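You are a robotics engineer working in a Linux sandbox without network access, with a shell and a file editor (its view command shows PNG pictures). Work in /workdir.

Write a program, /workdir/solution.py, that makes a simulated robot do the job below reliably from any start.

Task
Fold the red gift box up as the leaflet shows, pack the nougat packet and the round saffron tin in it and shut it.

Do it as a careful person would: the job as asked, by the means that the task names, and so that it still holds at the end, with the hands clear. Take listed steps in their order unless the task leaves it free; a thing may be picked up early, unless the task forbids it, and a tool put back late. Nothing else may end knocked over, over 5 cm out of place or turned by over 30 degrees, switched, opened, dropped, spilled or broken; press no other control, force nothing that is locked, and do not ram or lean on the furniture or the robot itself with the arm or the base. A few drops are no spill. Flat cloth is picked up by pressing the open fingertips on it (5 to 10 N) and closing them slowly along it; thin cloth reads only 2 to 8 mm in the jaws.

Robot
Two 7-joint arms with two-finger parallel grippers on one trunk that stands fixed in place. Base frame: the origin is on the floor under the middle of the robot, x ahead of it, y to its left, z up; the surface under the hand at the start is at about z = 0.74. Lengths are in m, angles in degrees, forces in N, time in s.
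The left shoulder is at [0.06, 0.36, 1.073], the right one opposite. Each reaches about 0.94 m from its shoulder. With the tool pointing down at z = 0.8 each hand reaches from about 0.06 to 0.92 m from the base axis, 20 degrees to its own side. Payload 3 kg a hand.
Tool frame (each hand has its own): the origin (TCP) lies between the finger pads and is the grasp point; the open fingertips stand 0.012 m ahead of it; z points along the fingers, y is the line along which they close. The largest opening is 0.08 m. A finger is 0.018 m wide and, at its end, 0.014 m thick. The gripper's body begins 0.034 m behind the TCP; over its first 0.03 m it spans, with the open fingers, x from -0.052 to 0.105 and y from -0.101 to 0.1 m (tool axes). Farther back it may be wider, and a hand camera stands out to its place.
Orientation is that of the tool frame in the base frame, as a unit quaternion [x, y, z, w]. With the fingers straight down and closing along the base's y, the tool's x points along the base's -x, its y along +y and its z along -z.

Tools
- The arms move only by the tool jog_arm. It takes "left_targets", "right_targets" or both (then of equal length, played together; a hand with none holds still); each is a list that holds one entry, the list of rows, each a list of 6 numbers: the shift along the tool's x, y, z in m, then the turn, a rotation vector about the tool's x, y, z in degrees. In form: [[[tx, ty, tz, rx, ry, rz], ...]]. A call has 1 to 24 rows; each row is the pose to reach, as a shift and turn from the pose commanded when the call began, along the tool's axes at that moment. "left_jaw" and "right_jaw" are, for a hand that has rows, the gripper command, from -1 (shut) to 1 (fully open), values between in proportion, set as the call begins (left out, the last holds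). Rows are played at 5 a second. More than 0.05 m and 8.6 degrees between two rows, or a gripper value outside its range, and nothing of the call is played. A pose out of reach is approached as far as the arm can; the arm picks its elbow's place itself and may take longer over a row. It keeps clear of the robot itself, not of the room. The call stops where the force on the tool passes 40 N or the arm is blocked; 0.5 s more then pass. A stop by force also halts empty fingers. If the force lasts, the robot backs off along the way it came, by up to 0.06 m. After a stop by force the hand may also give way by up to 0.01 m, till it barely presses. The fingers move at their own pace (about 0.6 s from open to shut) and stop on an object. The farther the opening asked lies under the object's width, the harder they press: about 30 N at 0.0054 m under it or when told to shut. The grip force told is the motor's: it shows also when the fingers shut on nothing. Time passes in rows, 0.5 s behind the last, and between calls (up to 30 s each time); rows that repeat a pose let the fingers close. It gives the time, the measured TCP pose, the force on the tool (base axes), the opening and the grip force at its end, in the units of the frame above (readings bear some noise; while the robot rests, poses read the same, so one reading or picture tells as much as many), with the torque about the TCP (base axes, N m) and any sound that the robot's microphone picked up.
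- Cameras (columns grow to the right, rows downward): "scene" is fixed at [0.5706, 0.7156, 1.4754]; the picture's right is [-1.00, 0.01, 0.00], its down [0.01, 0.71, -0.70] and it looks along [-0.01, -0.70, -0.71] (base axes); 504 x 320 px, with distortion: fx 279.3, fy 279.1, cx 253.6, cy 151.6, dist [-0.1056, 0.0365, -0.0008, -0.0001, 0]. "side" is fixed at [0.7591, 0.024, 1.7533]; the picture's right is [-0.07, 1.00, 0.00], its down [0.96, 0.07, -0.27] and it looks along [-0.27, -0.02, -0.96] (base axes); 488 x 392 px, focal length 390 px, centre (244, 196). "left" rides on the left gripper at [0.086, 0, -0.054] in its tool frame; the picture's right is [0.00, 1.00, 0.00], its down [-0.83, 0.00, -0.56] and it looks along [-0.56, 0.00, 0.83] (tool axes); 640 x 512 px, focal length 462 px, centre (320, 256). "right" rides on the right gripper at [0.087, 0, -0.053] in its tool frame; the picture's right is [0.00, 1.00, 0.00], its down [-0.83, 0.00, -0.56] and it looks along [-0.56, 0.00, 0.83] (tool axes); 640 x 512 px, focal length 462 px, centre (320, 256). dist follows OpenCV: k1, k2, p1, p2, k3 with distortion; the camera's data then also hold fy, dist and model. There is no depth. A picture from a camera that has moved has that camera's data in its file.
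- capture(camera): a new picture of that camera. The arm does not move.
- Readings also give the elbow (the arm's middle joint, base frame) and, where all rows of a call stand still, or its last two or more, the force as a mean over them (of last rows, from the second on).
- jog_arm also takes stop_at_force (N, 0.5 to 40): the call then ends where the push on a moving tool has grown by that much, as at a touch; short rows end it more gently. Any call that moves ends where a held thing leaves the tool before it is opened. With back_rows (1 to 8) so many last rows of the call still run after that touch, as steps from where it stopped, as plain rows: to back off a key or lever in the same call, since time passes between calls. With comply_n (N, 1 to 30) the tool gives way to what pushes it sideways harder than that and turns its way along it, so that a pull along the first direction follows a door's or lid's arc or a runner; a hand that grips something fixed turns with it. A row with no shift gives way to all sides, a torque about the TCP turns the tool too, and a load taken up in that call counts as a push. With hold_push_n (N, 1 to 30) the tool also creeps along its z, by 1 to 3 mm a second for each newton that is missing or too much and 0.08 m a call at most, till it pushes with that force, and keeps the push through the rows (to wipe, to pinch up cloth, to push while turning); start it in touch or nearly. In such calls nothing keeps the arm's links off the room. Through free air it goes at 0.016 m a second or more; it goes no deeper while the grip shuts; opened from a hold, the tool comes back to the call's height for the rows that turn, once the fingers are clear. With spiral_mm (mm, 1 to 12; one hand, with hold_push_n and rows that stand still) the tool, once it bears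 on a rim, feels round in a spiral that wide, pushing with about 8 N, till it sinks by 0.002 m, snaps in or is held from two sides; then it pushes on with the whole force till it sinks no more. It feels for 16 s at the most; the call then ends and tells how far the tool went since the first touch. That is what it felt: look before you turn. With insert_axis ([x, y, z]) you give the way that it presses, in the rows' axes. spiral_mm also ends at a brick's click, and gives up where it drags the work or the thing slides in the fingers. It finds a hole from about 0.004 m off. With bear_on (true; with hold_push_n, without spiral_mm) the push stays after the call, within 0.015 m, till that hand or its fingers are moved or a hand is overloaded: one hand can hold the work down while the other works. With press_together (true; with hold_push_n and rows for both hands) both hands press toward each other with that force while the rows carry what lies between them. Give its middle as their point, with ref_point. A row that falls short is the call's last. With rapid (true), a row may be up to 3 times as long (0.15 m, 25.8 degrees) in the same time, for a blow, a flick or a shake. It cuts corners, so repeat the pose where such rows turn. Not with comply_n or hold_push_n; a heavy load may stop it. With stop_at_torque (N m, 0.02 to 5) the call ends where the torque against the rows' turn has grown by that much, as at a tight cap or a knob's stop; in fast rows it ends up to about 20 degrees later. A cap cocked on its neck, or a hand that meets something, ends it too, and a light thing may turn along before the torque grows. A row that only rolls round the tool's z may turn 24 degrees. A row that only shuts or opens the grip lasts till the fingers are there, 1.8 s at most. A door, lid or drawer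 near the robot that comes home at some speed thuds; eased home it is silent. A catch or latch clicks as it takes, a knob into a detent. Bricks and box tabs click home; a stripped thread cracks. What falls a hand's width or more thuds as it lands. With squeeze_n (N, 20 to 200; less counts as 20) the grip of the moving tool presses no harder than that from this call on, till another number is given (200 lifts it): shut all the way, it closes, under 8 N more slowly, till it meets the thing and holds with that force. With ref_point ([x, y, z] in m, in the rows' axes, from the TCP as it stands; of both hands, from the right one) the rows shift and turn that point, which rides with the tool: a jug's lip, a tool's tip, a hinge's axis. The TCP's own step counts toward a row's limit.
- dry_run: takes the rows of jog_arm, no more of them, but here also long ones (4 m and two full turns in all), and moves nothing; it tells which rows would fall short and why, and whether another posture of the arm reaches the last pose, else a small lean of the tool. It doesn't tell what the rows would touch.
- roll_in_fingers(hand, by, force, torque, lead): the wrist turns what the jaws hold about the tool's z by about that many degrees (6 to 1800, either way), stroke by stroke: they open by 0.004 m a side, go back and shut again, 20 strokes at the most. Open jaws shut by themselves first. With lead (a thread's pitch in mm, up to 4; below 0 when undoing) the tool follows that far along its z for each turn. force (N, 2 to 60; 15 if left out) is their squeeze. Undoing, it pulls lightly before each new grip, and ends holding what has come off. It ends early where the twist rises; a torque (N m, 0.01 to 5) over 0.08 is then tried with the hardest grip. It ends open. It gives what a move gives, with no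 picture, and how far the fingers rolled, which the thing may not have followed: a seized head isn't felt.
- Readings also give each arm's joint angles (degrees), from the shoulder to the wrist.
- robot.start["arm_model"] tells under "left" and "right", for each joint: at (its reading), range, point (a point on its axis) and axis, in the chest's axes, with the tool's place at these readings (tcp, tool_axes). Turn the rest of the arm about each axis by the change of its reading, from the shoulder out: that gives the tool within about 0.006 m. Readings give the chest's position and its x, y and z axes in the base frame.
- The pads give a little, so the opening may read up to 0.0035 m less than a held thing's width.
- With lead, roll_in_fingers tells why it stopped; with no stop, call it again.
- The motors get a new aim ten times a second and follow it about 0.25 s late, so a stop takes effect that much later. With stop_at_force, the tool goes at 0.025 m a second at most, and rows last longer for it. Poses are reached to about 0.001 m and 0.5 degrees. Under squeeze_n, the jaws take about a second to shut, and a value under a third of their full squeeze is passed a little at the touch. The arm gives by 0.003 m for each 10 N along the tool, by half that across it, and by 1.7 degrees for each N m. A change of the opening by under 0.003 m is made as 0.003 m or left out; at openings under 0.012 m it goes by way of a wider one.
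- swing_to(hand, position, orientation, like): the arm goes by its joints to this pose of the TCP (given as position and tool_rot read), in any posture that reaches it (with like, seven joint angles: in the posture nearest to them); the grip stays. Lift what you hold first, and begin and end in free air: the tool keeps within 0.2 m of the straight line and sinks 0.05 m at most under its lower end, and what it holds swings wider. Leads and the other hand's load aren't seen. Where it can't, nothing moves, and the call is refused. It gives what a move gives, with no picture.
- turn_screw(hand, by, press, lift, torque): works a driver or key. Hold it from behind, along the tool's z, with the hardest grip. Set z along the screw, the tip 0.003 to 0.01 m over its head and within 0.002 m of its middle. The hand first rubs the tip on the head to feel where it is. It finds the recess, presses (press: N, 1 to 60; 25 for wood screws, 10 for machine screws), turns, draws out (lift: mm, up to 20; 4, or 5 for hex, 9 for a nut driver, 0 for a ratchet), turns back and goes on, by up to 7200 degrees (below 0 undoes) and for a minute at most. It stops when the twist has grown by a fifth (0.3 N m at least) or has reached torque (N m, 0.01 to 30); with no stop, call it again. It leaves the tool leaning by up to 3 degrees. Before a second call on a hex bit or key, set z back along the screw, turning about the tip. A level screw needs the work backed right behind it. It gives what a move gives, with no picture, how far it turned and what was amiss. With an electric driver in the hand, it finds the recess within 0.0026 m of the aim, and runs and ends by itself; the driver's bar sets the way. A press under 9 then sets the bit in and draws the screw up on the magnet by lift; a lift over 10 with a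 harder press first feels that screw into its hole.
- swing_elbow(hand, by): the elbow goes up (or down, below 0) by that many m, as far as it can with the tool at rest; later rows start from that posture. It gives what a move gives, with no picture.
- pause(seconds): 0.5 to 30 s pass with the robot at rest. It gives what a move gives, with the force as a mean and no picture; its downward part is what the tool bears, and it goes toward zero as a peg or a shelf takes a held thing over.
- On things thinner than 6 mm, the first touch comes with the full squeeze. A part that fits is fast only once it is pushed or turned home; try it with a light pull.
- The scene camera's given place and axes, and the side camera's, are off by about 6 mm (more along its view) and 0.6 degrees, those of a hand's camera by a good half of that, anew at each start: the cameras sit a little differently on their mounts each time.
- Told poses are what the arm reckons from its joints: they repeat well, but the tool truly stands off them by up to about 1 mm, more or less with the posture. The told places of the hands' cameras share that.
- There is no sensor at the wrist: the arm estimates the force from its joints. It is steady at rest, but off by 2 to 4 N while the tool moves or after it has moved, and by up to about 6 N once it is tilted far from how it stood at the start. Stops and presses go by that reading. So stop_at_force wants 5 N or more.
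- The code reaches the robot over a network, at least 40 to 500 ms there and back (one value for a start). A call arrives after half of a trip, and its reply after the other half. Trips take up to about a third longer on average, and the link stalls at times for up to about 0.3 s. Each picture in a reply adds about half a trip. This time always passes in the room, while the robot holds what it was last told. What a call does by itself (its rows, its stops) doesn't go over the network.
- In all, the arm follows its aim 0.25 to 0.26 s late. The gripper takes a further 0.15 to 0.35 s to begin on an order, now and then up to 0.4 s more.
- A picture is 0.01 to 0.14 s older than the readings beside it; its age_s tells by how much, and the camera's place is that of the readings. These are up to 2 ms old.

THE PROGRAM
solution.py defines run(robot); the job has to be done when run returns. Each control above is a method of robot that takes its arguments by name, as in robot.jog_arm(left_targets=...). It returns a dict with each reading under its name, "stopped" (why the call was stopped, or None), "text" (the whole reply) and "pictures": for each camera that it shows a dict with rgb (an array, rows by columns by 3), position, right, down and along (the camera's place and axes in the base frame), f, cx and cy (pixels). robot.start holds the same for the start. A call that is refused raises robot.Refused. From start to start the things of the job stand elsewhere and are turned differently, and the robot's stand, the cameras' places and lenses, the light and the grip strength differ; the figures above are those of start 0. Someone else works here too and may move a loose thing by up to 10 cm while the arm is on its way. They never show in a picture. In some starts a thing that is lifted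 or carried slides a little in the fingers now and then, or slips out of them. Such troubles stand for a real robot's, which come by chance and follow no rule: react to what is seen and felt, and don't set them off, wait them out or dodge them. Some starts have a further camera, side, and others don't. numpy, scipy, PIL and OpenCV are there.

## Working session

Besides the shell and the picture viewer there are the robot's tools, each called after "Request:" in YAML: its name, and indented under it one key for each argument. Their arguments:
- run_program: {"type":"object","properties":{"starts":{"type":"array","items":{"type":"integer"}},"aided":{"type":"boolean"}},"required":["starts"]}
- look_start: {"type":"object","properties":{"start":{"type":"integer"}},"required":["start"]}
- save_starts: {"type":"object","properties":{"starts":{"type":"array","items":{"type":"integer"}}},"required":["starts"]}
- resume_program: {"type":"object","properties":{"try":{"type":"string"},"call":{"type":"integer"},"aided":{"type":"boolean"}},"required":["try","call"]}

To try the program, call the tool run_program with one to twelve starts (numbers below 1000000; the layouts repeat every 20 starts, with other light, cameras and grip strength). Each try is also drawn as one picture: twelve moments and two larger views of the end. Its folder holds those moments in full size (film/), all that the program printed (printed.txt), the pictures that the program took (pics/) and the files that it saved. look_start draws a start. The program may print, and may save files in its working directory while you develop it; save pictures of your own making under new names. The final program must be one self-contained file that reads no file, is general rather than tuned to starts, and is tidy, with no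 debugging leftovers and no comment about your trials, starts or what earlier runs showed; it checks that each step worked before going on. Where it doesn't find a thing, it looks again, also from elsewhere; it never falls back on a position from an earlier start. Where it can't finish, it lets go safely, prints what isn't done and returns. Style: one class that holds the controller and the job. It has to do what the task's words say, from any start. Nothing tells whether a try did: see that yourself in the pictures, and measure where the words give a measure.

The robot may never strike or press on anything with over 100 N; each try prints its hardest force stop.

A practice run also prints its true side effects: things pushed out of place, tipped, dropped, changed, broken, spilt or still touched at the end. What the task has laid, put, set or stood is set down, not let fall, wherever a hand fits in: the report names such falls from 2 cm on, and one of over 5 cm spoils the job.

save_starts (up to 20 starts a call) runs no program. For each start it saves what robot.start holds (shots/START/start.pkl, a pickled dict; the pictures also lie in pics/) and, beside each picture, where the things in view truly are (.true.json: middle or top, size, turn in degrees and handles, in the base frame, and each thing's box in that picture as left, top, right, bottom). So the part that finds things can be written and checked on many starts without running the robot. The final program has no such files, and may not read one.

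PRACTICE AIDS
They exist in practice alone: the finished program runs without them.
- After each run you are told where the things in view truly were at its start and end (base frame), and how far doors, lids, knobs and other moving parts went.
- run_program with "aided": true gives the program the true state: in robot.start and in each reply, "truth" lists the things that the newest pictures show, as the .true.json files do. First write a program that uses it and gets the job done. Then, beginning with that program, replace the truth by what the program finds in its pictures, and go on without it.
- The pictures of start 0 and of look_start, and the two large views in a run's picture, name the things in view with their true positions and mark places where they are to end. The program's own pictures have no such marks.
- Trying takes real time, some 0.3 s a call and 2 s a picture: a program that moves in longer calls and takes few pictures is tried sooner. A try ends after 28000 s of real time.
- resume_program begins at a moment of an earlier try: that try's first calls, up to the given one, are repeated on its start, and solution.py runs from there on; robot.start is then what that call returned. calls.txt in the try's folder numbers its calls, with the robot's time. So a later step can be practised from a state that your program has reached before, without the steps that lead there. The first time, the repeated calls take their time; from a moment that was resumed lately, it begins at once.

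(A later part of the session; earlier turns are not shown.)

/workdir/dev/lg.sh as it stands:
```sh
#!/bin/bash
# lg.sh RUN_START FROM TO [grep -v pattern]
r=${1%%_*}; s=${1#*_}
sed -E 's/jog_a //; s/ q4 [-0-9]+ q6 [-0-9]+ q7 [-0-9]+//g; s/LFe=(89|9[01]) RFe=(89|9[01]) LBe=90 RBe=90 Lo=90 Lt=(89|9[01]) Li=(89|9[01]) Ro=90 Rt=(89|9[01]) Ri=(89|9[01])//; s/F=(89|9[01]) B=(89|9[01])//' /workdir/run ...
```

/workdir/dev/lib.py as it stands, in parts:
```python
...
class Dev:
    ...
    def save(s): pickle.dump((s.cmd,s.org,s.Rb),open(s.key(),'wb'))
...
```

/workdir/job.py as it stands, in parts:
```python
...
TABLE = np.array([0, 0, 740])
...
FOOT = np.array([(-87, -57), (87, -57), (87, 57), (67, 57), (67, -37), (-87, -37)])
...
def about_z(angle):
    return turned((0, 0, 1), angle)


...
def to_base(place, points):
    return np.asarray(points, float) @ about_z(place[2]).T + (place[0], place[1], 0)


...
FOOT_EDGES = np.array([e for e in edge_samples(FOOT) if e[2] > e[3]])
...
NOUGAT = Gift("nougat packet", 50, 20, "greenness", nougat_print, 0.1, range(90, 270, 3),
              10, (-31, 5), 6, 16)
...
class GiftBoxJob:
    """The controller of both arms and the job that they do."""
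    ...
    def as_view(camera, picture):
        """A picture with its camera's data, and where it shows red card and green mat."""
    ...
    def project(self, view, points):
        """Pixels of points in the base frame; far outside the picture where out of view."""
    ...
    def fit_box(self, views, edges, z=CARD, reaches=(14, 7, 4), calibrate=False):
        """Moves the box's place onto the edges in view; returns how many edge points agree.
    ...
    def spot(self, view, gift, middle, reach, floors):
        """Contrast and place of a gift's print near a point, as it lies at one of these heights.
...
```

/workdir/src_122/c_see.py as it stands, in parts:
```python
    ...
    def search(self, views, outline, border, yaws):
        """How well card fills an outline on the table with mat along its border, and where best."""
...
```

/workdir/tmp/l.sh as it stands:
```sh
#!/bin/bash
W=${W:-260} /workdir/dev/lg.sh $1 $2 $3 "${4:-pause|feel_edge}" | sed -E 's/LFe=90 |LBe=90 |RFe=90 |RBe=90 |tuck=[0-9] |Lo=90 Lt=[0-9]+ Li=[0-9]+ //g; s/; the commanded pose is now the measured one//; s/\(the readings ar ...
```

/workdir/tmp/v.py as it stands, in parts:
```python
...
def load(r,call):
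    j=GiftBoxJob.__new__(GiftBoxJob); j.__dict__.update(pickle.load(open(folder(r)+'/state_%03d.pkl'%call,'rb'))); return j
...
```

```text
truly, parts that move: red gift box left wall top turns from 90 (shut) to 0 (open) degrees: 0 at the start, -0.4 to 88.3 on the way, 88.2 at the end; red gift box left outer wall turns from 90 (shut) to 0 (open) degrees: -0 at the start, -0.7 to 90.5 on the way, 89.6 at the end; red gift box left inner wall turns from 90 (shut) to 0 (open) degrees: 0 at the start, 0 to 132.4 on the way, 91.1 at the end; red gift box left front ear turns from 90 (shut) to 0 (open) degrees: -0 at the start, -17.2 to 164.9 on the way, 89.6 at the end; red gift box left back ear turns from 90 (shut) to 0 (open) degrees: 0 at the start, -26 to 156.4 on the way, 89.5 at the end; red gift box front wall turns from 90 (shut) to 0 (open) degrees: 0 at the start, 0 to 145.5 on the way, 89.4 at the end; red gift box back wall turns from 90 (shut) to 0 (open) degrees: -0 at the start, -0 to 151.2 on the way, 90.8 at the end; red gift box left lid wing turns from 90 (shut) to 0 (open) degrees: 0 at the start, 0 to 163.3 on the way, 93.4 at the end
The box is folded, packed and shut.

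start 331: the program ran to its end; ended at 1012 s after 531 calls; force stops 0; side effects: none; picture: runs/122_start331/film.png
truly, at the start (base frame, m): red gift box middle [0.454, 0.089, 0.741], turned -99.0 degrees; nougat packet middle [0.375, -0.197, 0.759], turned 15.0 degrees; red gift box inside top [0.458, 0.089, 0.742], turned -99.0 degrees; round saffron tin middle [0.407, -0.289, 0.758], turned 27.0 degrees; red gift box left back ear middle [0.555, 0.183, 0.741], turned to 0.0 degrees (shut 90.0, open 0.0); red gift box left outer wall middle [0.472, 0.205, 0.741], turned to -0.0 degrees (shut 90.0, open 0.0); red gift box left wall top middle [0.477, 0.238, 0.741], turned to 0.0 degrees (shut 90.0, open 0.0); red gift box left lid wing middle [0.642, 0.162, 0.741], turned to 0.0 degrees (shut 90.0, open 0.0); red gift box left inner wall middle [0.482, 0.27, 0.741], turned to 0.0 degrees (shut 90.0, open 0.0); red gift box back wall middle [0.54, 0.076, 0.741], turned to -0.0 degrees (shut 90.0, open 0.0); red gift box lid middle [0.625, 0.063, 0.741], turned to 0.0 degrees (shut 90.0, open 0.0); red gift box left front ear middle [0.387, 0.209, 0.741], turned to -0.0 degrees (shut 90.0, open 0.0); red gift box front wall middle [0.369, 0.103, 0.741], turned to 0.0 degrees (shut 90.0, open 0.0); red gift box tuck flap middle [0.707, 0.05, 0.741], turned to -0.0 degrees (shut 90.0, open 0.0); red gift box right back ear middle [0.522, -0.031, 0.741], turned to 0.0 degrees (shut 90.0, open 0.0); red gift box right lid wing middle [0.611, -0.037, 0.741], turned to 0.0 degrees (shut 90.0, open 0.0)
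truly, at the end (base frame, m): red gift box middle [0.454, 0.257, 0.741], turned -100.0 degrees; nougat packet middle [0.469, 0.278, 0.752], turned -6.0 degrees; red gift box inside top [0.458, 0.256, 0.742], turned -100.0 degrees; round saffron tin middle [0.477, 0.216, 0.751], turned 22.0 degrees; red gift box tuck flap middle [0.515, 0.246, 0.935], turned to 40.8 degrees (shut 90.0, open 0.0); red gift box left lid wing middle [0.511, 0.324, 0.862], turned to 93.8 degrees (shut 90.0, open 0.0); red gift box lid middle [0.52, 0.245, 0.857], turned to -8.8 degrees (shut 90.0, open 0.0); red gift box right lid wing middle [0.498, 0.147, 0.859], turned to 10.9 degrees (shut 90.0, open 0.0); red gift box left wall top middle [0.469, 0.339, 0.803], turned to 93.0 degrees (shut 90.0, open 0.0); red gift box right wall top middle [0.439, 0.174, 0.803], turned to 89.7 degrees (shut 90.0, open 0.0); red gift box left inner wall middle [0.469, 0.336, 0.772], turned to 86.3 degrees (shut 90.0, open 0.0); red gift box left outer wall middle [0.47, 0.341, 0.772], turned to 89.6 degrees (shut 90.0, open 0.0); red gift box back wall middle [0.51, 0.247, 0.772], turned to 88.9 degrees (shut 90.0, open 0.0); red gift box left front ear middle [0.438, 0.345, 0.771], turned to 89.5 degrees (shut 90.0, open 0.0); red gift box left back ear middle [0.5, 0.333, 0.771], turned to 89.5 degrees (shut 90.0, open 0.0); red gift box front wall middle [0.399, 0.267, 0.772], turned to 89.2 degrees (shut 90.0, open 0.0)
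truly, parts that move: red gift box left back ear turns from 90 (shut) to 0 (open) degrees: 0 at the start, -19.5 to 154.2 on the way, 89.5 at the end; red gift box left outer wall turns from 90 (shut) to 0 (open) degrees: -0 at the start, -0.6 to 90.4 on the way, 89.6 at the end; red gift box left wall top turns from 90 (shut) to 0 (open) degrees: 0 at the start, -0.4 to 93 on the way, 93 at the end; red gift box left lid wing turns from 90 (shut) to 0 (open) degrees: 0 at the start, 0 to 162.2 on the way, 93.8 at the end; red gift box left inner wall turns from 90 (shut) to 0 (open) degrees: 0 at the start, 0 to 139.9 on the way, 86.3 at the end; red gift box back wall turns from 90 (shut) to 0 (open) degrees: -0 at the start, -0 to 148.9 on the way, 88.9 at the end; red gift box lid turns from 90 (shut) to 0 (open) degrees: 0 at the start, -26.6 to 7.8 on the way, -8.8 at the end; red gift box left front ear turns from 90 (shut) to 0 (open) degrees: -0 at the start, -23.2 to 167.3 on the way, 89.5 at the end
Looking again: stopped in row 4 (right hand): the held thing left the tool; the commanded pose is now the measured one
Looking again: stopped in row 13 (right hand): the held thing left the tool; the commanded pose is now the measured one
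Stopped: the tuck flap is not between the fingers. Not done: shut the lid.
```

```bash
cd /workdir; cat > tmp/caps.py <<'E'
import sys,glob,json
import numpy as np
from PIL import Image
def caps(run):
    pics=sorted([p for p in glob.glob('/workdir/runs/%s/pics/*.png'%run) if '/000_' not in p],key=lambda p:int(p.split('/')[-1].split('_')[0]))
    c=[l.split() for l in open('/workdir/runs/%s/calls.txt'%run) if 'capture' in l]
    assert len(c)==len(pics)
    return [(int(a[0]),float(a[1]),p) for a,p in zip(c,pics)]
def sheet(paths,cols=4,w=480,out='/workdir/tmp/v.png'):
    h=w*4//5; rows=-(-len(paths)//cols); W=Image.new('RGB',(w*cols,h*rows))
    for i,p in enumerate(paths): W.paste(Image.open(p).convert('RGB').resize((w,h)),(i%cols*w,i//cols*h))
    W.save(out)
if __name__=='__main__':
    run,lo,hi=sys.argv[1],int(sys.argv[2]),int(sys.argv[3])
    L=[c for c in caps(run) if lo<=c[0]<=hi]
    for n,t,p in L: print(n,t,p.split('/')[-1],(np.array(json.load(open(p[:-4]+'.json'))['position'])*1000-(0,0,740)).round())
    if len(sys.argv)>4: sheet([p for n,t,p in L if len(sys.argv)==5 or str(n) in sys.argv[5:]],int(sys.argv[4]))
E
python tmp/caps.py 122_start322 370 470
```

```text
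382 643.5 427_right.png [344.  44. 200.]
385 647.6 431_right.png [ 407. -190.  409.]
388 652.1 434_right.png [ 407. -190.  409.]
391 654.7 437_right.png [ 407. -190.  409.]
394 662.5 440_right.png [ 521. -149.  165.]
397 669.3 443_right.png [ 518. -152.  107.]
401 677.1 447_right.png [344.  46. 200.]
404 680.7 450_right.png [384. 212. 201.]
407 689.6 454_right.png [ 407. -190.  410.]
410 694.1 457_right.png [ 407. -190.  410.]
413 696.8 460_right.png [ 407. -190.  410.]
416 700.8 463_right.png [336. -37. 165.]
419 704.4 466_right.png [335. -38. 108.]
430 722.1 477_right.png [ 408. -190.  410.]
433 729.4 481_right.png [ 487. -137.  166.]
436 736.8 484_right.png [ 486. -140.  108.]
440 744.4 488_right.png [345.  46. 200.]
443 748.1 491_right.png [384. 213. 202.]
446 757.7 494_right.png [ 408. -190.  410.]
449 762.2 497_right.png [ 408. -190.  410.]
452 764.8 500_right.png [ 408. -190.  410.]
455 772.1 504_right.png [ 487. -138.  166.]
458 779.6 507_right.png [ 486. -140.  107.]
462 787.3 511_right.png [345.  47. 201.]
465 791.0 514_right.png [385. 212. 203.]
468 800.6 517_right.png [ 408. -190.  410.]
```

```bash
cd /workdir; python tmp/caps.py 122_start322 370 470 4 385 394 397 407 416 419 433 436 >/dev/null; sed -n 392,440p runs/122_start322/calls.txt | awk '{printf "%s:%s:%s ",$1,$2,substr($4,1,3)}'
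```

```text
392:661.0:jog 393:662.4:pau 394:662.5:cap 395:667.8:jog 396:669.2:pau 397:669.3:cap 398:673.7:jog 399:675.6:jog 400:677.0:pau 401:677.1:cap 402:679.2:jog 403:680.6:pau 404:680.7:cap 405:688.1:jog 406:689.5:pau 407:689.6:cap 408:692.6:jog 409:694.0:pau 410:694.1:cap 411:695.3:jog 412:696.6:pau 413:696.8:cap 414:699.3:jog 415:700.7:pau 416:700.8:cap 417:702.9:jog 418:704.3:pau 419:704.4:cap 420:705.4:jog 421:707.2:jog 422:710.1:jog 423:711.1:jog 424:712.2:jog 425:714.7:jog 426:716.6:jog 427:718.7:jog 428:720.6:jog 429:721.9:pau 430:722.1:cap 431:727.9:jog 432:729.2:pau 433:729.4:cap 434:735.3:jog 435:736.7:pau 436:736.8:cap 437:741.3:jog 438:742.9:jog 439:744.3:pau 440:744.4:cap 
```

View /workdir/tmp/v.png

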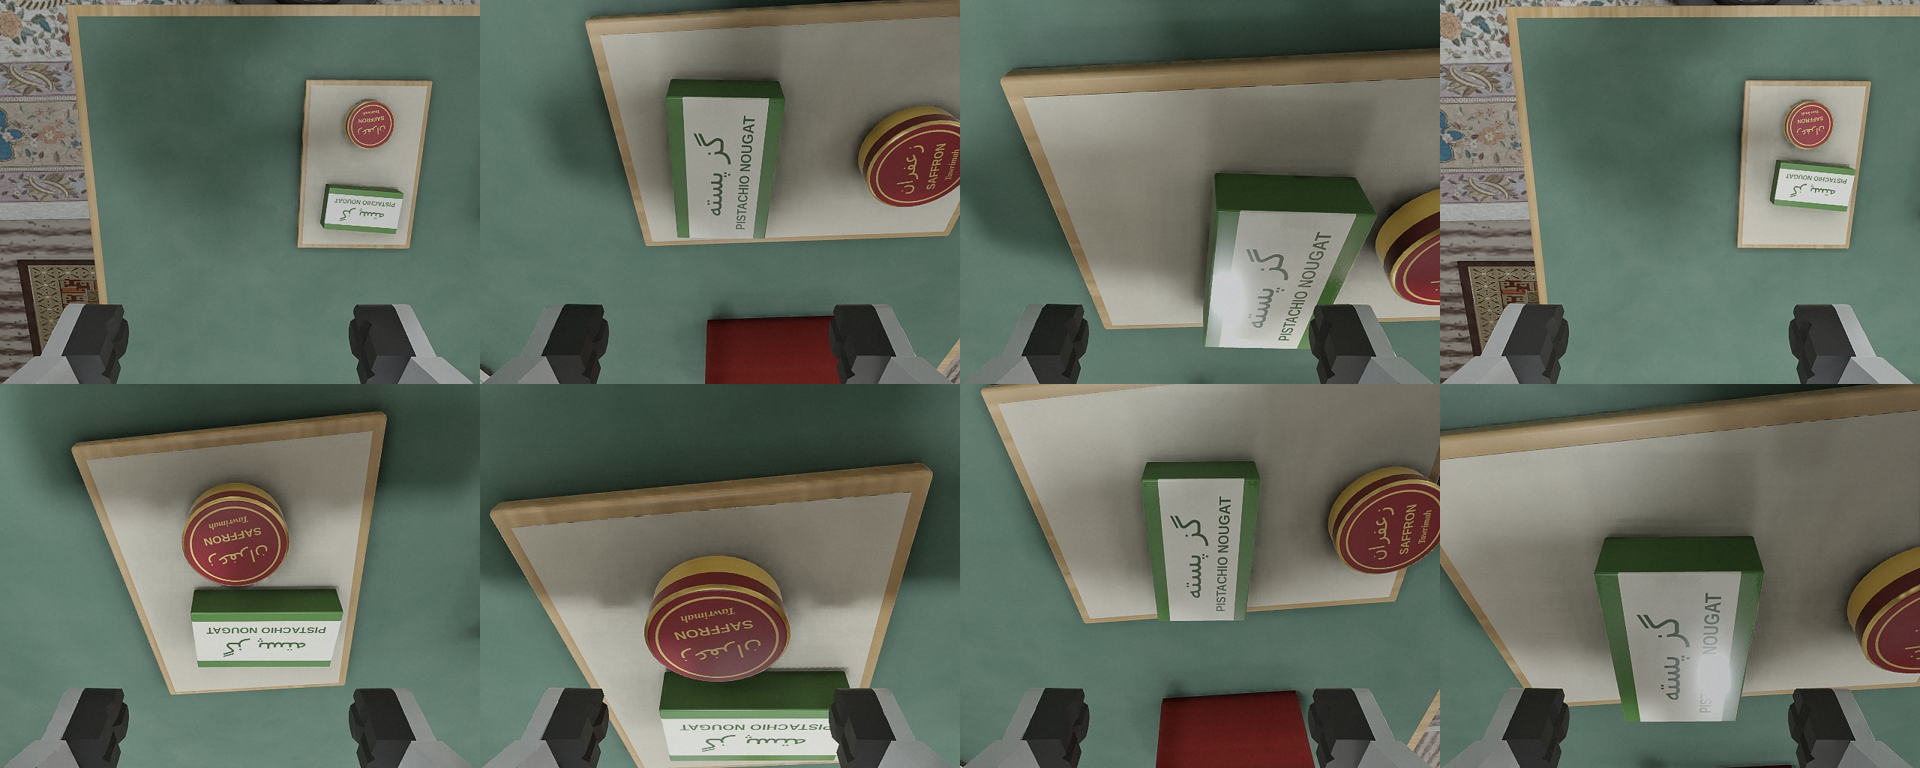

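```bash
cd /workdir; cat > tmp/gl.py <<'E'
import sys,glob,json,pickle; sys.path.insert(0,'/workdir'); sys.path.insert(0,'/workdir/tmp')
from job import *
from caps import *
np.set_printoptions(precision=1,suppress=True)
j=GiftBoxJob.__new__(GiftBoxJob); j.mount_error={}
def view(p):
    pic=json.load(open(p[:-4]+'.json')); pic['rgb']=np.array(Image.open(p).convert('RGB'))
    return j.as_view(p.split('_')[-1][:-4],pic)
C={n:p for n,t,p in caps('122_start322')}
for n in (394,397,433,436,455,458):
    c,p=j.spot(view(C[n]),NOUGAT,(500,-40),40,np.arange(3,13,1.5)); print(n,round(c,3),np.array(p))
E
python tmp/gl.py; python tmp/caps.py 122_start331 440 531;  sed -n 440,531p runs/122_start331/calls.txt | awk '{printf "%s:%s:%s ",$1,$2,substr($4,1,3)}'
```

```text
394 0.212 [524.1 -45.3 267. ]
397 0.078 [497.5 -38.3 264. ]
433 0.219 [496.1 -34.8 264. ]
436 0.09 [496.1 -35.5 264. ]
455 0.212 [496.1 -34.8 264. ]
458 0.09 [496.1 -35.5 264. ]
442 841.8 496_right.png [292. 131. 201.]
456 867.1 510_right.png [344.  44. 200.]
459 871.0 514_right.png [385. 210. 202.]
462 879.8 517_right.png [347.  44. 200.]
465 884.4 520_right.png [ 407. -189.  409.]
468 888.6 523_right.png [ 316. -291.  165.]
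471 892.6 526_right.png [ 316. -289.  107.]
482 913.7 537_right.png [346.  43. 200.]
485 917.9 541_right.png [384. 209. 202.]
488 922.8 544_right.png [346.  43. 200.]
506 958.0 562_left.png [449. 456. 290.]
524 996.2 581_right.png [454. -37. 288.]
440:840.1:jog 441:841.6:pau 442:841.8:cap 443:844.1:jog 444:846.0:jog 445:847.0:jog 446:849.8:jog 447:851.3:jog 448:852.7:jog 449:854.5:jog 450:855.6:jog 451:859.6:jog 452:860.6:jog 453:863.3:jog 454:865.4:jog 455:866.9:pau 456:867.1:cap 457:869.3:jog 458:870.8:pau 459:871.0:cap 460:878.0:jog 461:879.6:pau 462:879.8:cap 463:882.7:jog 464:884.1:pau 465:884.4:cap 466:886.9:jog 467:888.3:pau 468:888.6:cap 469:890.9:jog 470:892.3:pau 471:892.6:cap 472:894.0:jog 473:895.8:jog 474:898.4:jog 475:899.6:jog 476:905.1:jog 477:906.8:jog 478:908.7:jog 479:910.1:jog 480:912.0:jog 481:913.5:pau 482:913.7:cap 483:916.2:jog 484:917.7:pau 485:917.9:cap 486:921.1:jog 487:922.5:pau 488:922.8:cap 489:926.5:jog 490:928.1:jog 491:929.7:jog 492:931.4:jog 493:932.6:jog 494:934.3:jog 495:935.5:swi 496:937.7:jog 497:941.9:jog 498:943.1:jog 499:944.7:jog 500:945.9:jog 501:949.6:pau 502:953.0:jog 503:954.4:jog 504:956.3:jog 505:957.8:pau 506:958.0:cap 507:960.6:jog 508:961.8:jog 509:964.5:jog 510:965.9:jog 511:968.7:jog 512:970.5:jog 513:973.3:swi 514:975.5:jog 515:979.6:jog 516:980.8:jog 517:982.4:jog 518:983.6:jog 519:987.4:pau 520:991.2:jog 521:992.5:jog 522:994.5:jog 523:996.0:pau 524:996.2:cap 525:998.9:jog 526:1001.3:jog 527:1003.6:jog 528:1005.8:jog 529:1008.2:jog 530:1010.3:jog 531:1011.5:jog 
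```

```bash
cd /workdir; python tmp/caps.py 122_start331 440 531 2 485 488 506 524 >/dev/null; python - <<'E'
from PIL import Image
a=Image.open('/workdir/tmp/v.png'); f=Image.open('/workdir/runs/122_start331/film.png')
b=f.crop((0,400,1280,1000)); W=Image.new('RGB',(1280,768+600)); W.paste(a,(0,0)); W.paste(b,(0,768)); W.save('/workdir/tmp/v.png')
E
```

```text
(no output)
```

View /workdir/tmp/v.png

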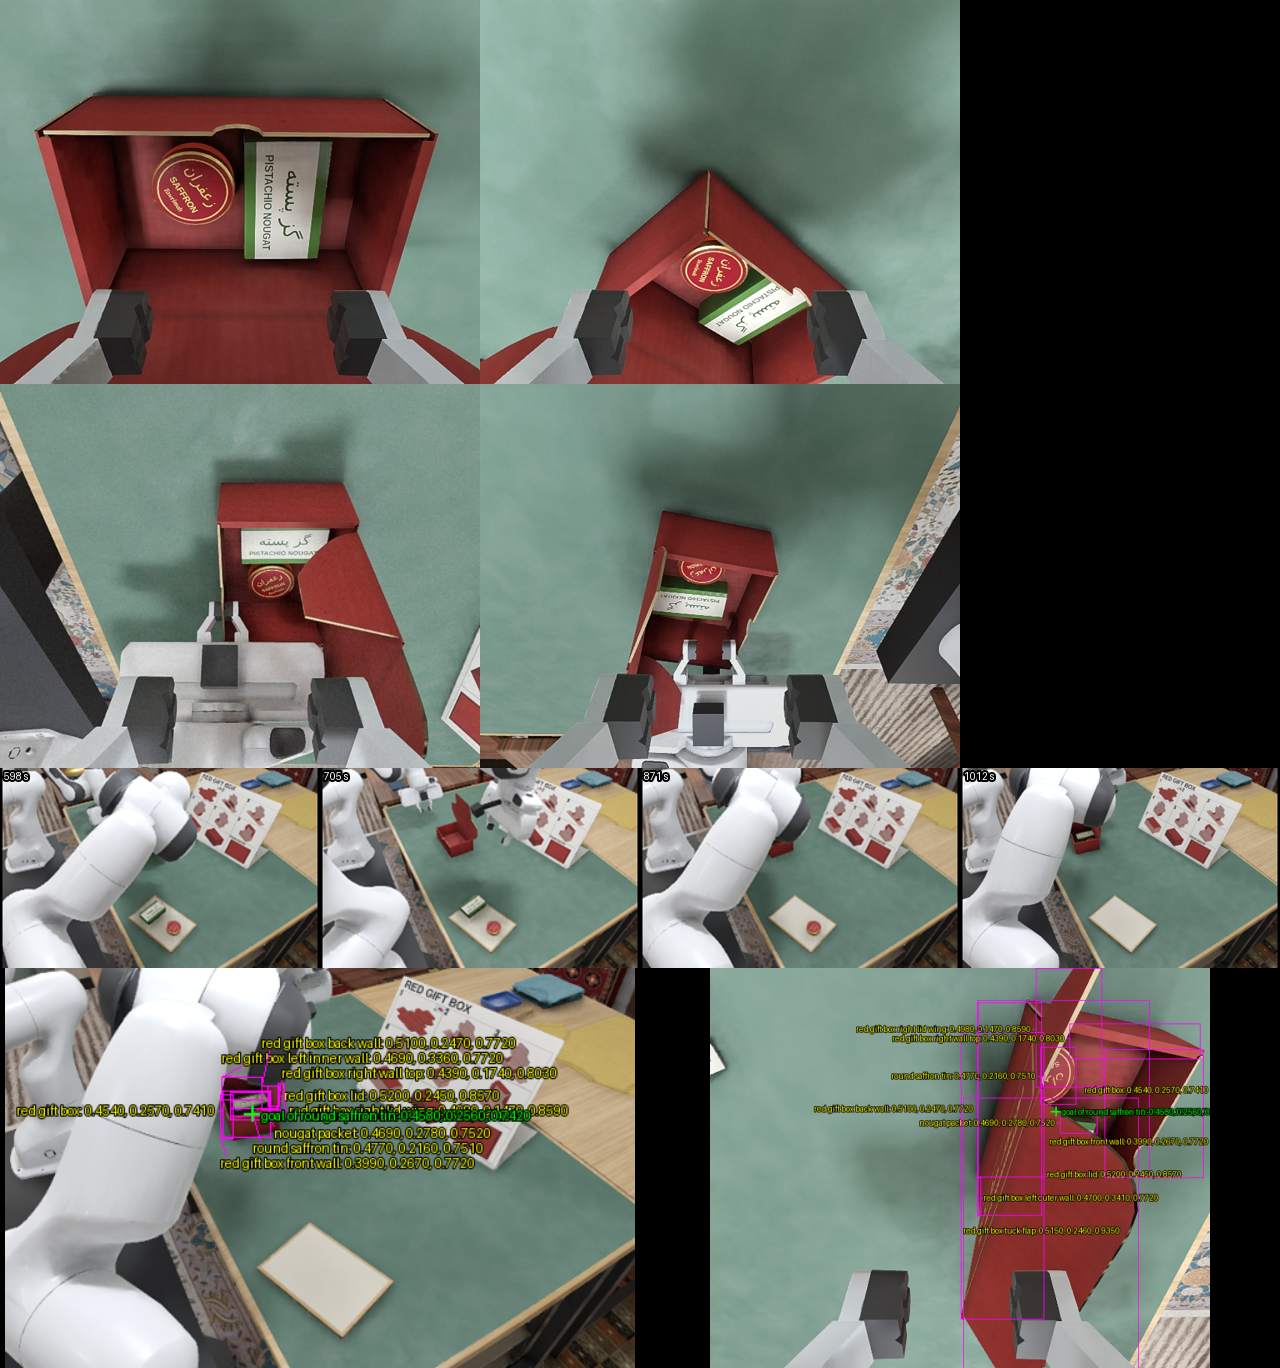

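```bash
cd /workdir; python - <<'E'
import glob,re
for run in sorted(glob.glob('runs/11[3-9]_*')+glob.glob('runs/121_*')):
    try: L=open(run+'/log.txt').read().split('\n')
    except: continue
    st='';out=[];k=0
    for i,l in enumerate(L):
        if l.startswith('      '): st=l
        if 'set_elbow' in l and i and any('fold_wing:' in x for x in L[i-3:i]) or False:
            g=lambda k:(re.search(r' %s=(-?\d+)'%k,st) or [0,'0'])[1]
            out.append('%s B%s lid%s Lw%s Rw%s'%(st.strip()[:11],g('B'),g('lid'),g('Lw'),g('Rw')))
    if out: print(run[5:],out)
E
W=190 tmp/l.sh 121_7 436 470 "pause|capt" | sed -E 's/(LFe|RFe|LBe|RBe|Lo|Lt|Li|Ro|Rt|Ri)=[0-9]+ //g; s/nou.*//'
```

```text
114_start226 ['[+2 -1 +1]  B90 lid0 Lw0 Rw0', '[+2 -1 +1]  B90 lid0 Lw92 Rw0']
115_start111 ['[+1 -1 -0]  B89 lid5 Lw9 Rw0', '[+1 -1 -0]  B89 lid5 Lw91 Rw0']
115_start17 ['[+1 -1 -0]  B90 lid0 Lw0 Rw0', '[+1 -1 -0]  B90 lid0 Lw90 Rw0']
115_start208 ['[+1 -2 -0]  B89 lid4 Lw4 Rw0', '[-0 -1 -0]  B89 lid4 Lw93 Rw0']
115_start210 ['[+1 -0 +0]  B89 lid0 Lw0 Rw0', '[+1 -0 +0]  B90 lid0 Lw93 Rw0']
115_start212 ['[+2 -2 +0]  B89 lid0 Lw0 Rw0', '[+2 -2 +0]  B90 lid0 Lw92 Rw0']
115_start214 ['[+2 -1 -0]  B89 lid0 Lw0 Rw0', '[+2 -1 -0]  B90 lid0 Lw90 Rw0']
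115_start221 ['[+1 -0 +0]  B90 lid0 Lw0 Rw0', '[+1 -0 +0]  B90 lid0 Lw92 Rw0']
115_start226 ['[+2 -0 +0]  B90 lid0 Lw0 Rw0', '[+2 -0 +0]  B90 lid0 Lw93 Rw0']
115_start242 ['[+2 -1 +1]  B89 lid0 Lw0 Rw0', '[+1 -1 +1]  B90 lid0 Lw94 Rw0']
115_start4 ['[-1 +2 +0]  B90 lid3 Lw0 Rw0', '[-1 +2 +0]  B90 lid0 Lw93 Rw0']
116_start216 ['[+2 -1 -0]  B89 lid0 Lw0 Rw0', '[+2 -1 -0]  B90 lid0 Lw92 Rw0']
119_start307 ['[+1 -3 +0]  B90 lid0 Lw0 Rw0', '[-1 -3 +0]  B89 lid0 Lw92 Rw0']
121_start13 ['[+1 -0 +0]  B90 lid0 Lw0 Rw0', '[-0 -0 +0]  B90 lid0 Lw94 Rw0']
121_start7 ['[+2 -1 +0]  B90 lid0 Lw0 Rw0', '[+2 -1 +0]  B90 lid0 Lw90 Rw0']
#436 pinch_front:696 r p[44 -57 51] F[0 0 1] w8
#437 pinch_front:697 r p[44 -57 51] F[0 0 1] w2 [+2 -1 +0] 
#438 pinch_front:698 r p[44 -57 51] F[1 0 5] w2
#439 fold_wing:1156 l p[-240 -20 157] F[-1 1 0] w48
#440 swing set_elbow:299 l p[-239 -20 157] F[-2 0 0] w48
#441 fold_wing:1158 l p[-128 108 121] F[-1 2 0] w48
#442 fold_wing:1159 l p[-69 54 120] F[0 0 1] w48 [+2 +0 -1] lid=-3 Lw=126 
#443 fold_wing:1162 l p[-69 40 120] F[0 1 0] w32 [+2 -1 -1] Lw=126 
#444 fold_wing:1162 l p[-69 46 120] F[0 1 -2] w21 [+2 -1 +0] Lw=139 
#445 fold_wing:1162 l p[-69 51 121] F[1 1 0] w11 [+2 -1 -1] Lw=158 
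#447 fold_wing:1164 l p[-115 46 131] F[0 2 -2] w40 [+2 -1 -1] Lw=90 
#448 fold_wing:1165 l p[-179 20 178] F[-1 1 0] w40 [+2 -1 +0] Lw=90 
#449 wing_folded:1168 l p[-152 -40 252] F[-3 2 2] w40
#452 hold_rim:673 l p[-149 -30 137] F[-2 2 3] w30
#453 hold_rim:675 l p[-86 -30 88] F[0 1 -1] w30
#454 press:306 l p[-87 -30 78] F[0 1 11] w30
#455 press:306 l p[-87 -29 78] F[0 0 22] w30
#456 release_front:703 r p[170 -70 131] F[2 2 1] w28
#457 fold_wing:1156 r p[240 -20 157] F[0 1 2] w48
#458 swing set_elbow:299 r p[239 -20 158] F[1 1 3] w48
#459 fold_wing:1158 r p[129 108 120] F[1 1 4] w48
#460 fold_wing:1159 r p[69 54 121] F[-1 -1 0] w48 [+2 -1 -1] lid=-3 Lw=90 Rw=132 
#461 fold_wing:1162 r p[69 41 121] F[0 1 1] w32 [+2 -1 -1] Lw=90 Rw=131 
#462 fold_wing:1162 r p[69 46 120] F[-1 0 3] w22 [+2 -1 -1] Lw=90 Rw=142 
#463 fold_wing:1162 r p[69 52 121] F[0 0 2] w10 [+2 -1 -1] Lw=90 Rw=165 
#465 fold_wing:1164 r p[115 46 130] F[-1 1 0] w40 [+2 -1 -1] Lw=90 Rw=94 
#466 fold_wing:1165 r p[179 20 177] F[0 1 3] w40
#467 wing_folded:1168 r p[153 -40 253] F[-1 1 0] w40
#470 fold_tuck:1205 r p[9 56 209] F[1 1 2] w60 [+2 -1 +0] Lw=90 Rw=94 
```

```bash
cd /workdir; cat > tmp/ov.py <<'E'
import sys,glob,json,pickle; sys.path.insert(0,'/workdir'); sys.path.insert(0,'/workdir/tmp')
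from job import *
from caps import *
np.set_printoptions(precision=1,suppress=True)
j=GiftBoxJob.__new__(GiftBoxJob); j.mount_error={}
def view(p):
    pic=json.load(open(p[:-4]+'.json')); pic['rgb']=np.array(Image.open(p).convert('RGB'))
    return j.as_view(p.split('_')[-1][:-4],pic)
def draw(v,box):
    im=v['rgb'].copy()
    for poly in ([(-87,-57,0),(87,-57,0),(87,57,0),(-87,57,0)],[(-87,-57,63),(87,-57,63),(87,57,63),(-87,57,63)],[(-78,56,63),(78,56,63),(78,56,173),(-78,56,173)],[(-74,56,173),(74,56,173),(74,56,230),(-74,56,230)]):
        cv2.polylines(im,[j.project(v,to_base(box,poly)).round().astype(np.int32)],True,(255,255,0),1)
    return im
ims=[]
for run,a,b in (('122_start331',488,(506,524)),('122_start330',None,None)):
    C={n:p for n,t,p in caps(run)}
    if a is None:
        ns=list(C); k=[i for i,n in enumerate(ns) if 'left' in C[n]][-1]; a=ns[k-1]; b=(ns[k],ns[k+1])
    v=view(C[a]); m,j.box=j.search([v],FOOT,FOOT[:3],np.arange(-120,-60,3)); print(m,j.fit_box([v],FOOT_EDGES,0.5),np.array(j.box))
    ims.append(np.hstack([draw(view(C[n]),j.box) for n in b]))
Image.fromarray(np.vstack(ims)).save('tmp/v.png')
E
python tmp/ov.py
```

```text
0.75731117 66 [491.5 209.2 -90. ]
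0.74648607 67 [488.7 210.8 -89.8]
```

View /workdir/tmp/v.png

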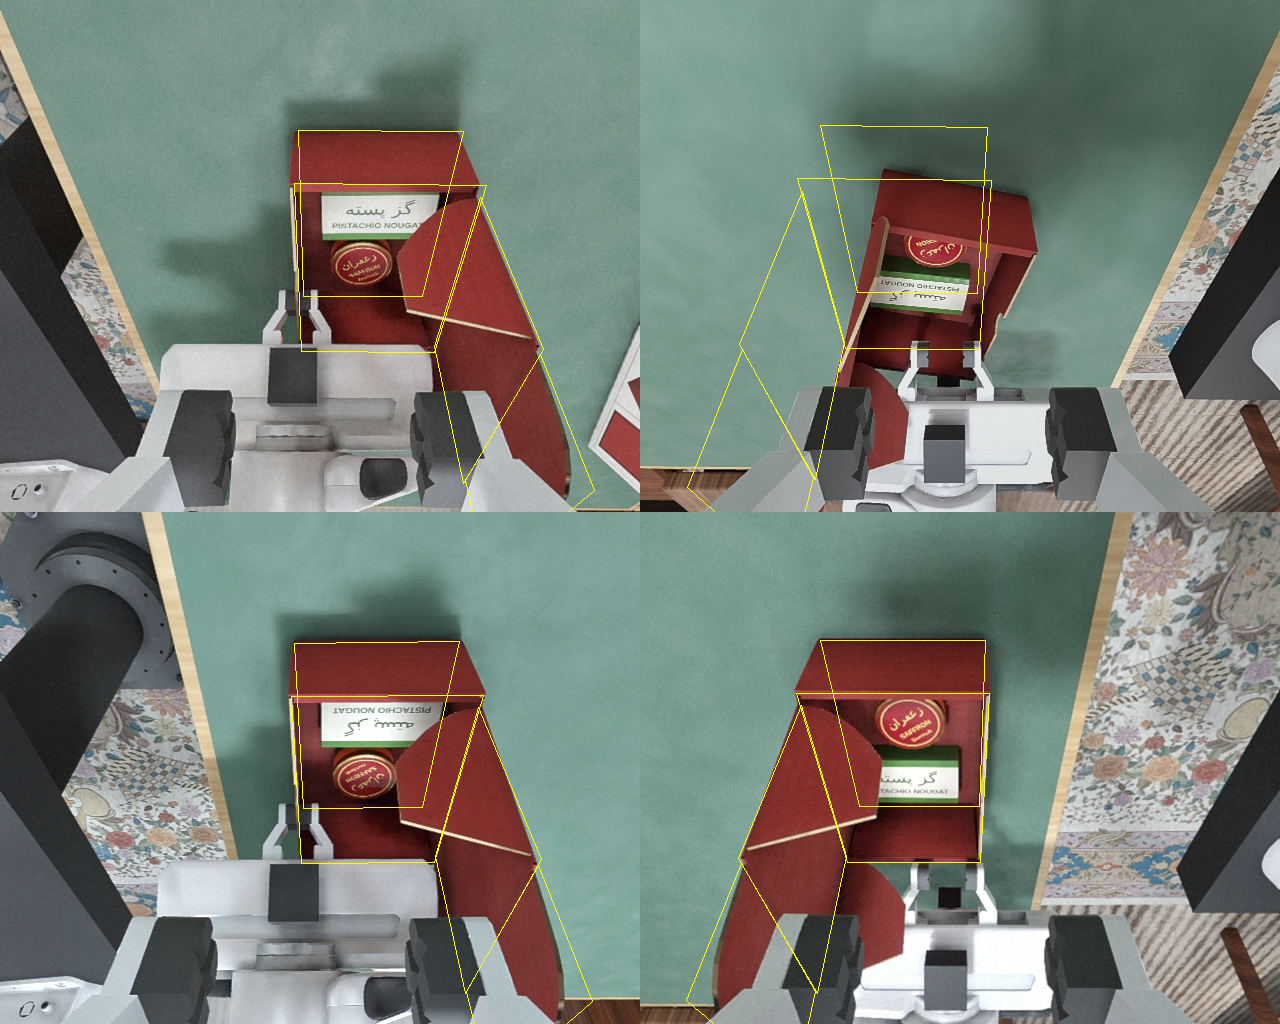

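```bash
cd /workdir; cat > tmp/tcp.py <<'E'
import sys,glob,json,pickle; sys.path.insert(0,'/workdir'); sys.path.insert(0,'/workdir/tmp')
from job import *
from caps import *
np.set_printoptions(precision=2,suppress=True)
def tool(p,p0):
    a=json.load(open(p[:-4]+'.json')); A=np.array([a['right'],a['down'],a['along']]).T
    T=np.array([[0,1,0],[-.829,0,-.559],[-.559,0,.829]]).T
    R=A@T.T; return np.array(a['position'])*1000-TABLE-R@(86,0,-54),R
for run,ns in (('118_start307',(170,178,183,191)),('119_start307',(172,180,189))):
    C={n:p for n,t,p in caps(run)}; p0,R0=tool(C[ns[0]],0)
    for n in ns:
        p,R=tool(C[n],0); print(run,n,(p-p0)@about_z(-85),Rotation.from_matrix(R@R0.T).as_rotvec(degrees=True)@about_z(-85),p[2].round(1))
print(json.load(open(C[172][:-4]+'.json')))
E
python tmp/tcp.py; grep -c "left the tool" runs/119_start307/log.txt; grep "left the tool" -B1 runs/119_start307/log.txt | cut -c1-120; for r in runs/11[78]_* runs/122_*; do echo -n "${r#*start}:$(grep -c 'left the tool' $r/printed.txt) "; done
```

```text
118_start307 170 [0. 0. 0.] [0. 0. 0.] 15.8
118_start307 178 [-3.58  1.7   0.05] [ 0.05  0.37 -0.02] 15.9
118_start307 183 [-3.48  1.69  0.05] [ 0.05  0.37 -0.01] 15.9
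118_start307 191 [-3.17  1.73 -0.  ] [0.06 0.34 0.02] 15.8
119_start307 172 [0. 0. 0.] [-0. -0. -0.] 16.1
119_start307 180 [-0.26  0.39 -0.07] [ 0.01  0.04 -0.14] 16.0
119_start307 189 [-0.25  0.47 -0.08] [ 0.03  0.04 -0.2 ] 16.0
{'position': [0.5329, 0.549, 0.7733], 'right': [0.9957, 0.0926, -0.0003], 'down': [0.0516, -0.5516, 0.8325], 'along': [0.0769, -0.829, -0.5539], 'f': 461.9, 'cx': 320.0, 'cy': 256.0, 'age_s': 0.031}
1
#249 jog_a fold_side_wall:963 | l p[-84  -3  33] F[ 0 -1 -1] w8 q4 132 q6 54 q7 55
   >> stopped in row 4 (left hand): the held thing left the tool; the commanded pose is now the measured one
308:0 309:0 310:0 311:0 312:0 313:0 314:0 315:0 316:0 317:0 318:0 319:0 300:0 301:0 302:0 303:0 304:0 305:0 306:0 307:0 320:1 321:0 322:0 323:0 324:0 325:0 326:0 327:1 328:0 329:0 330:0 331:2 
```

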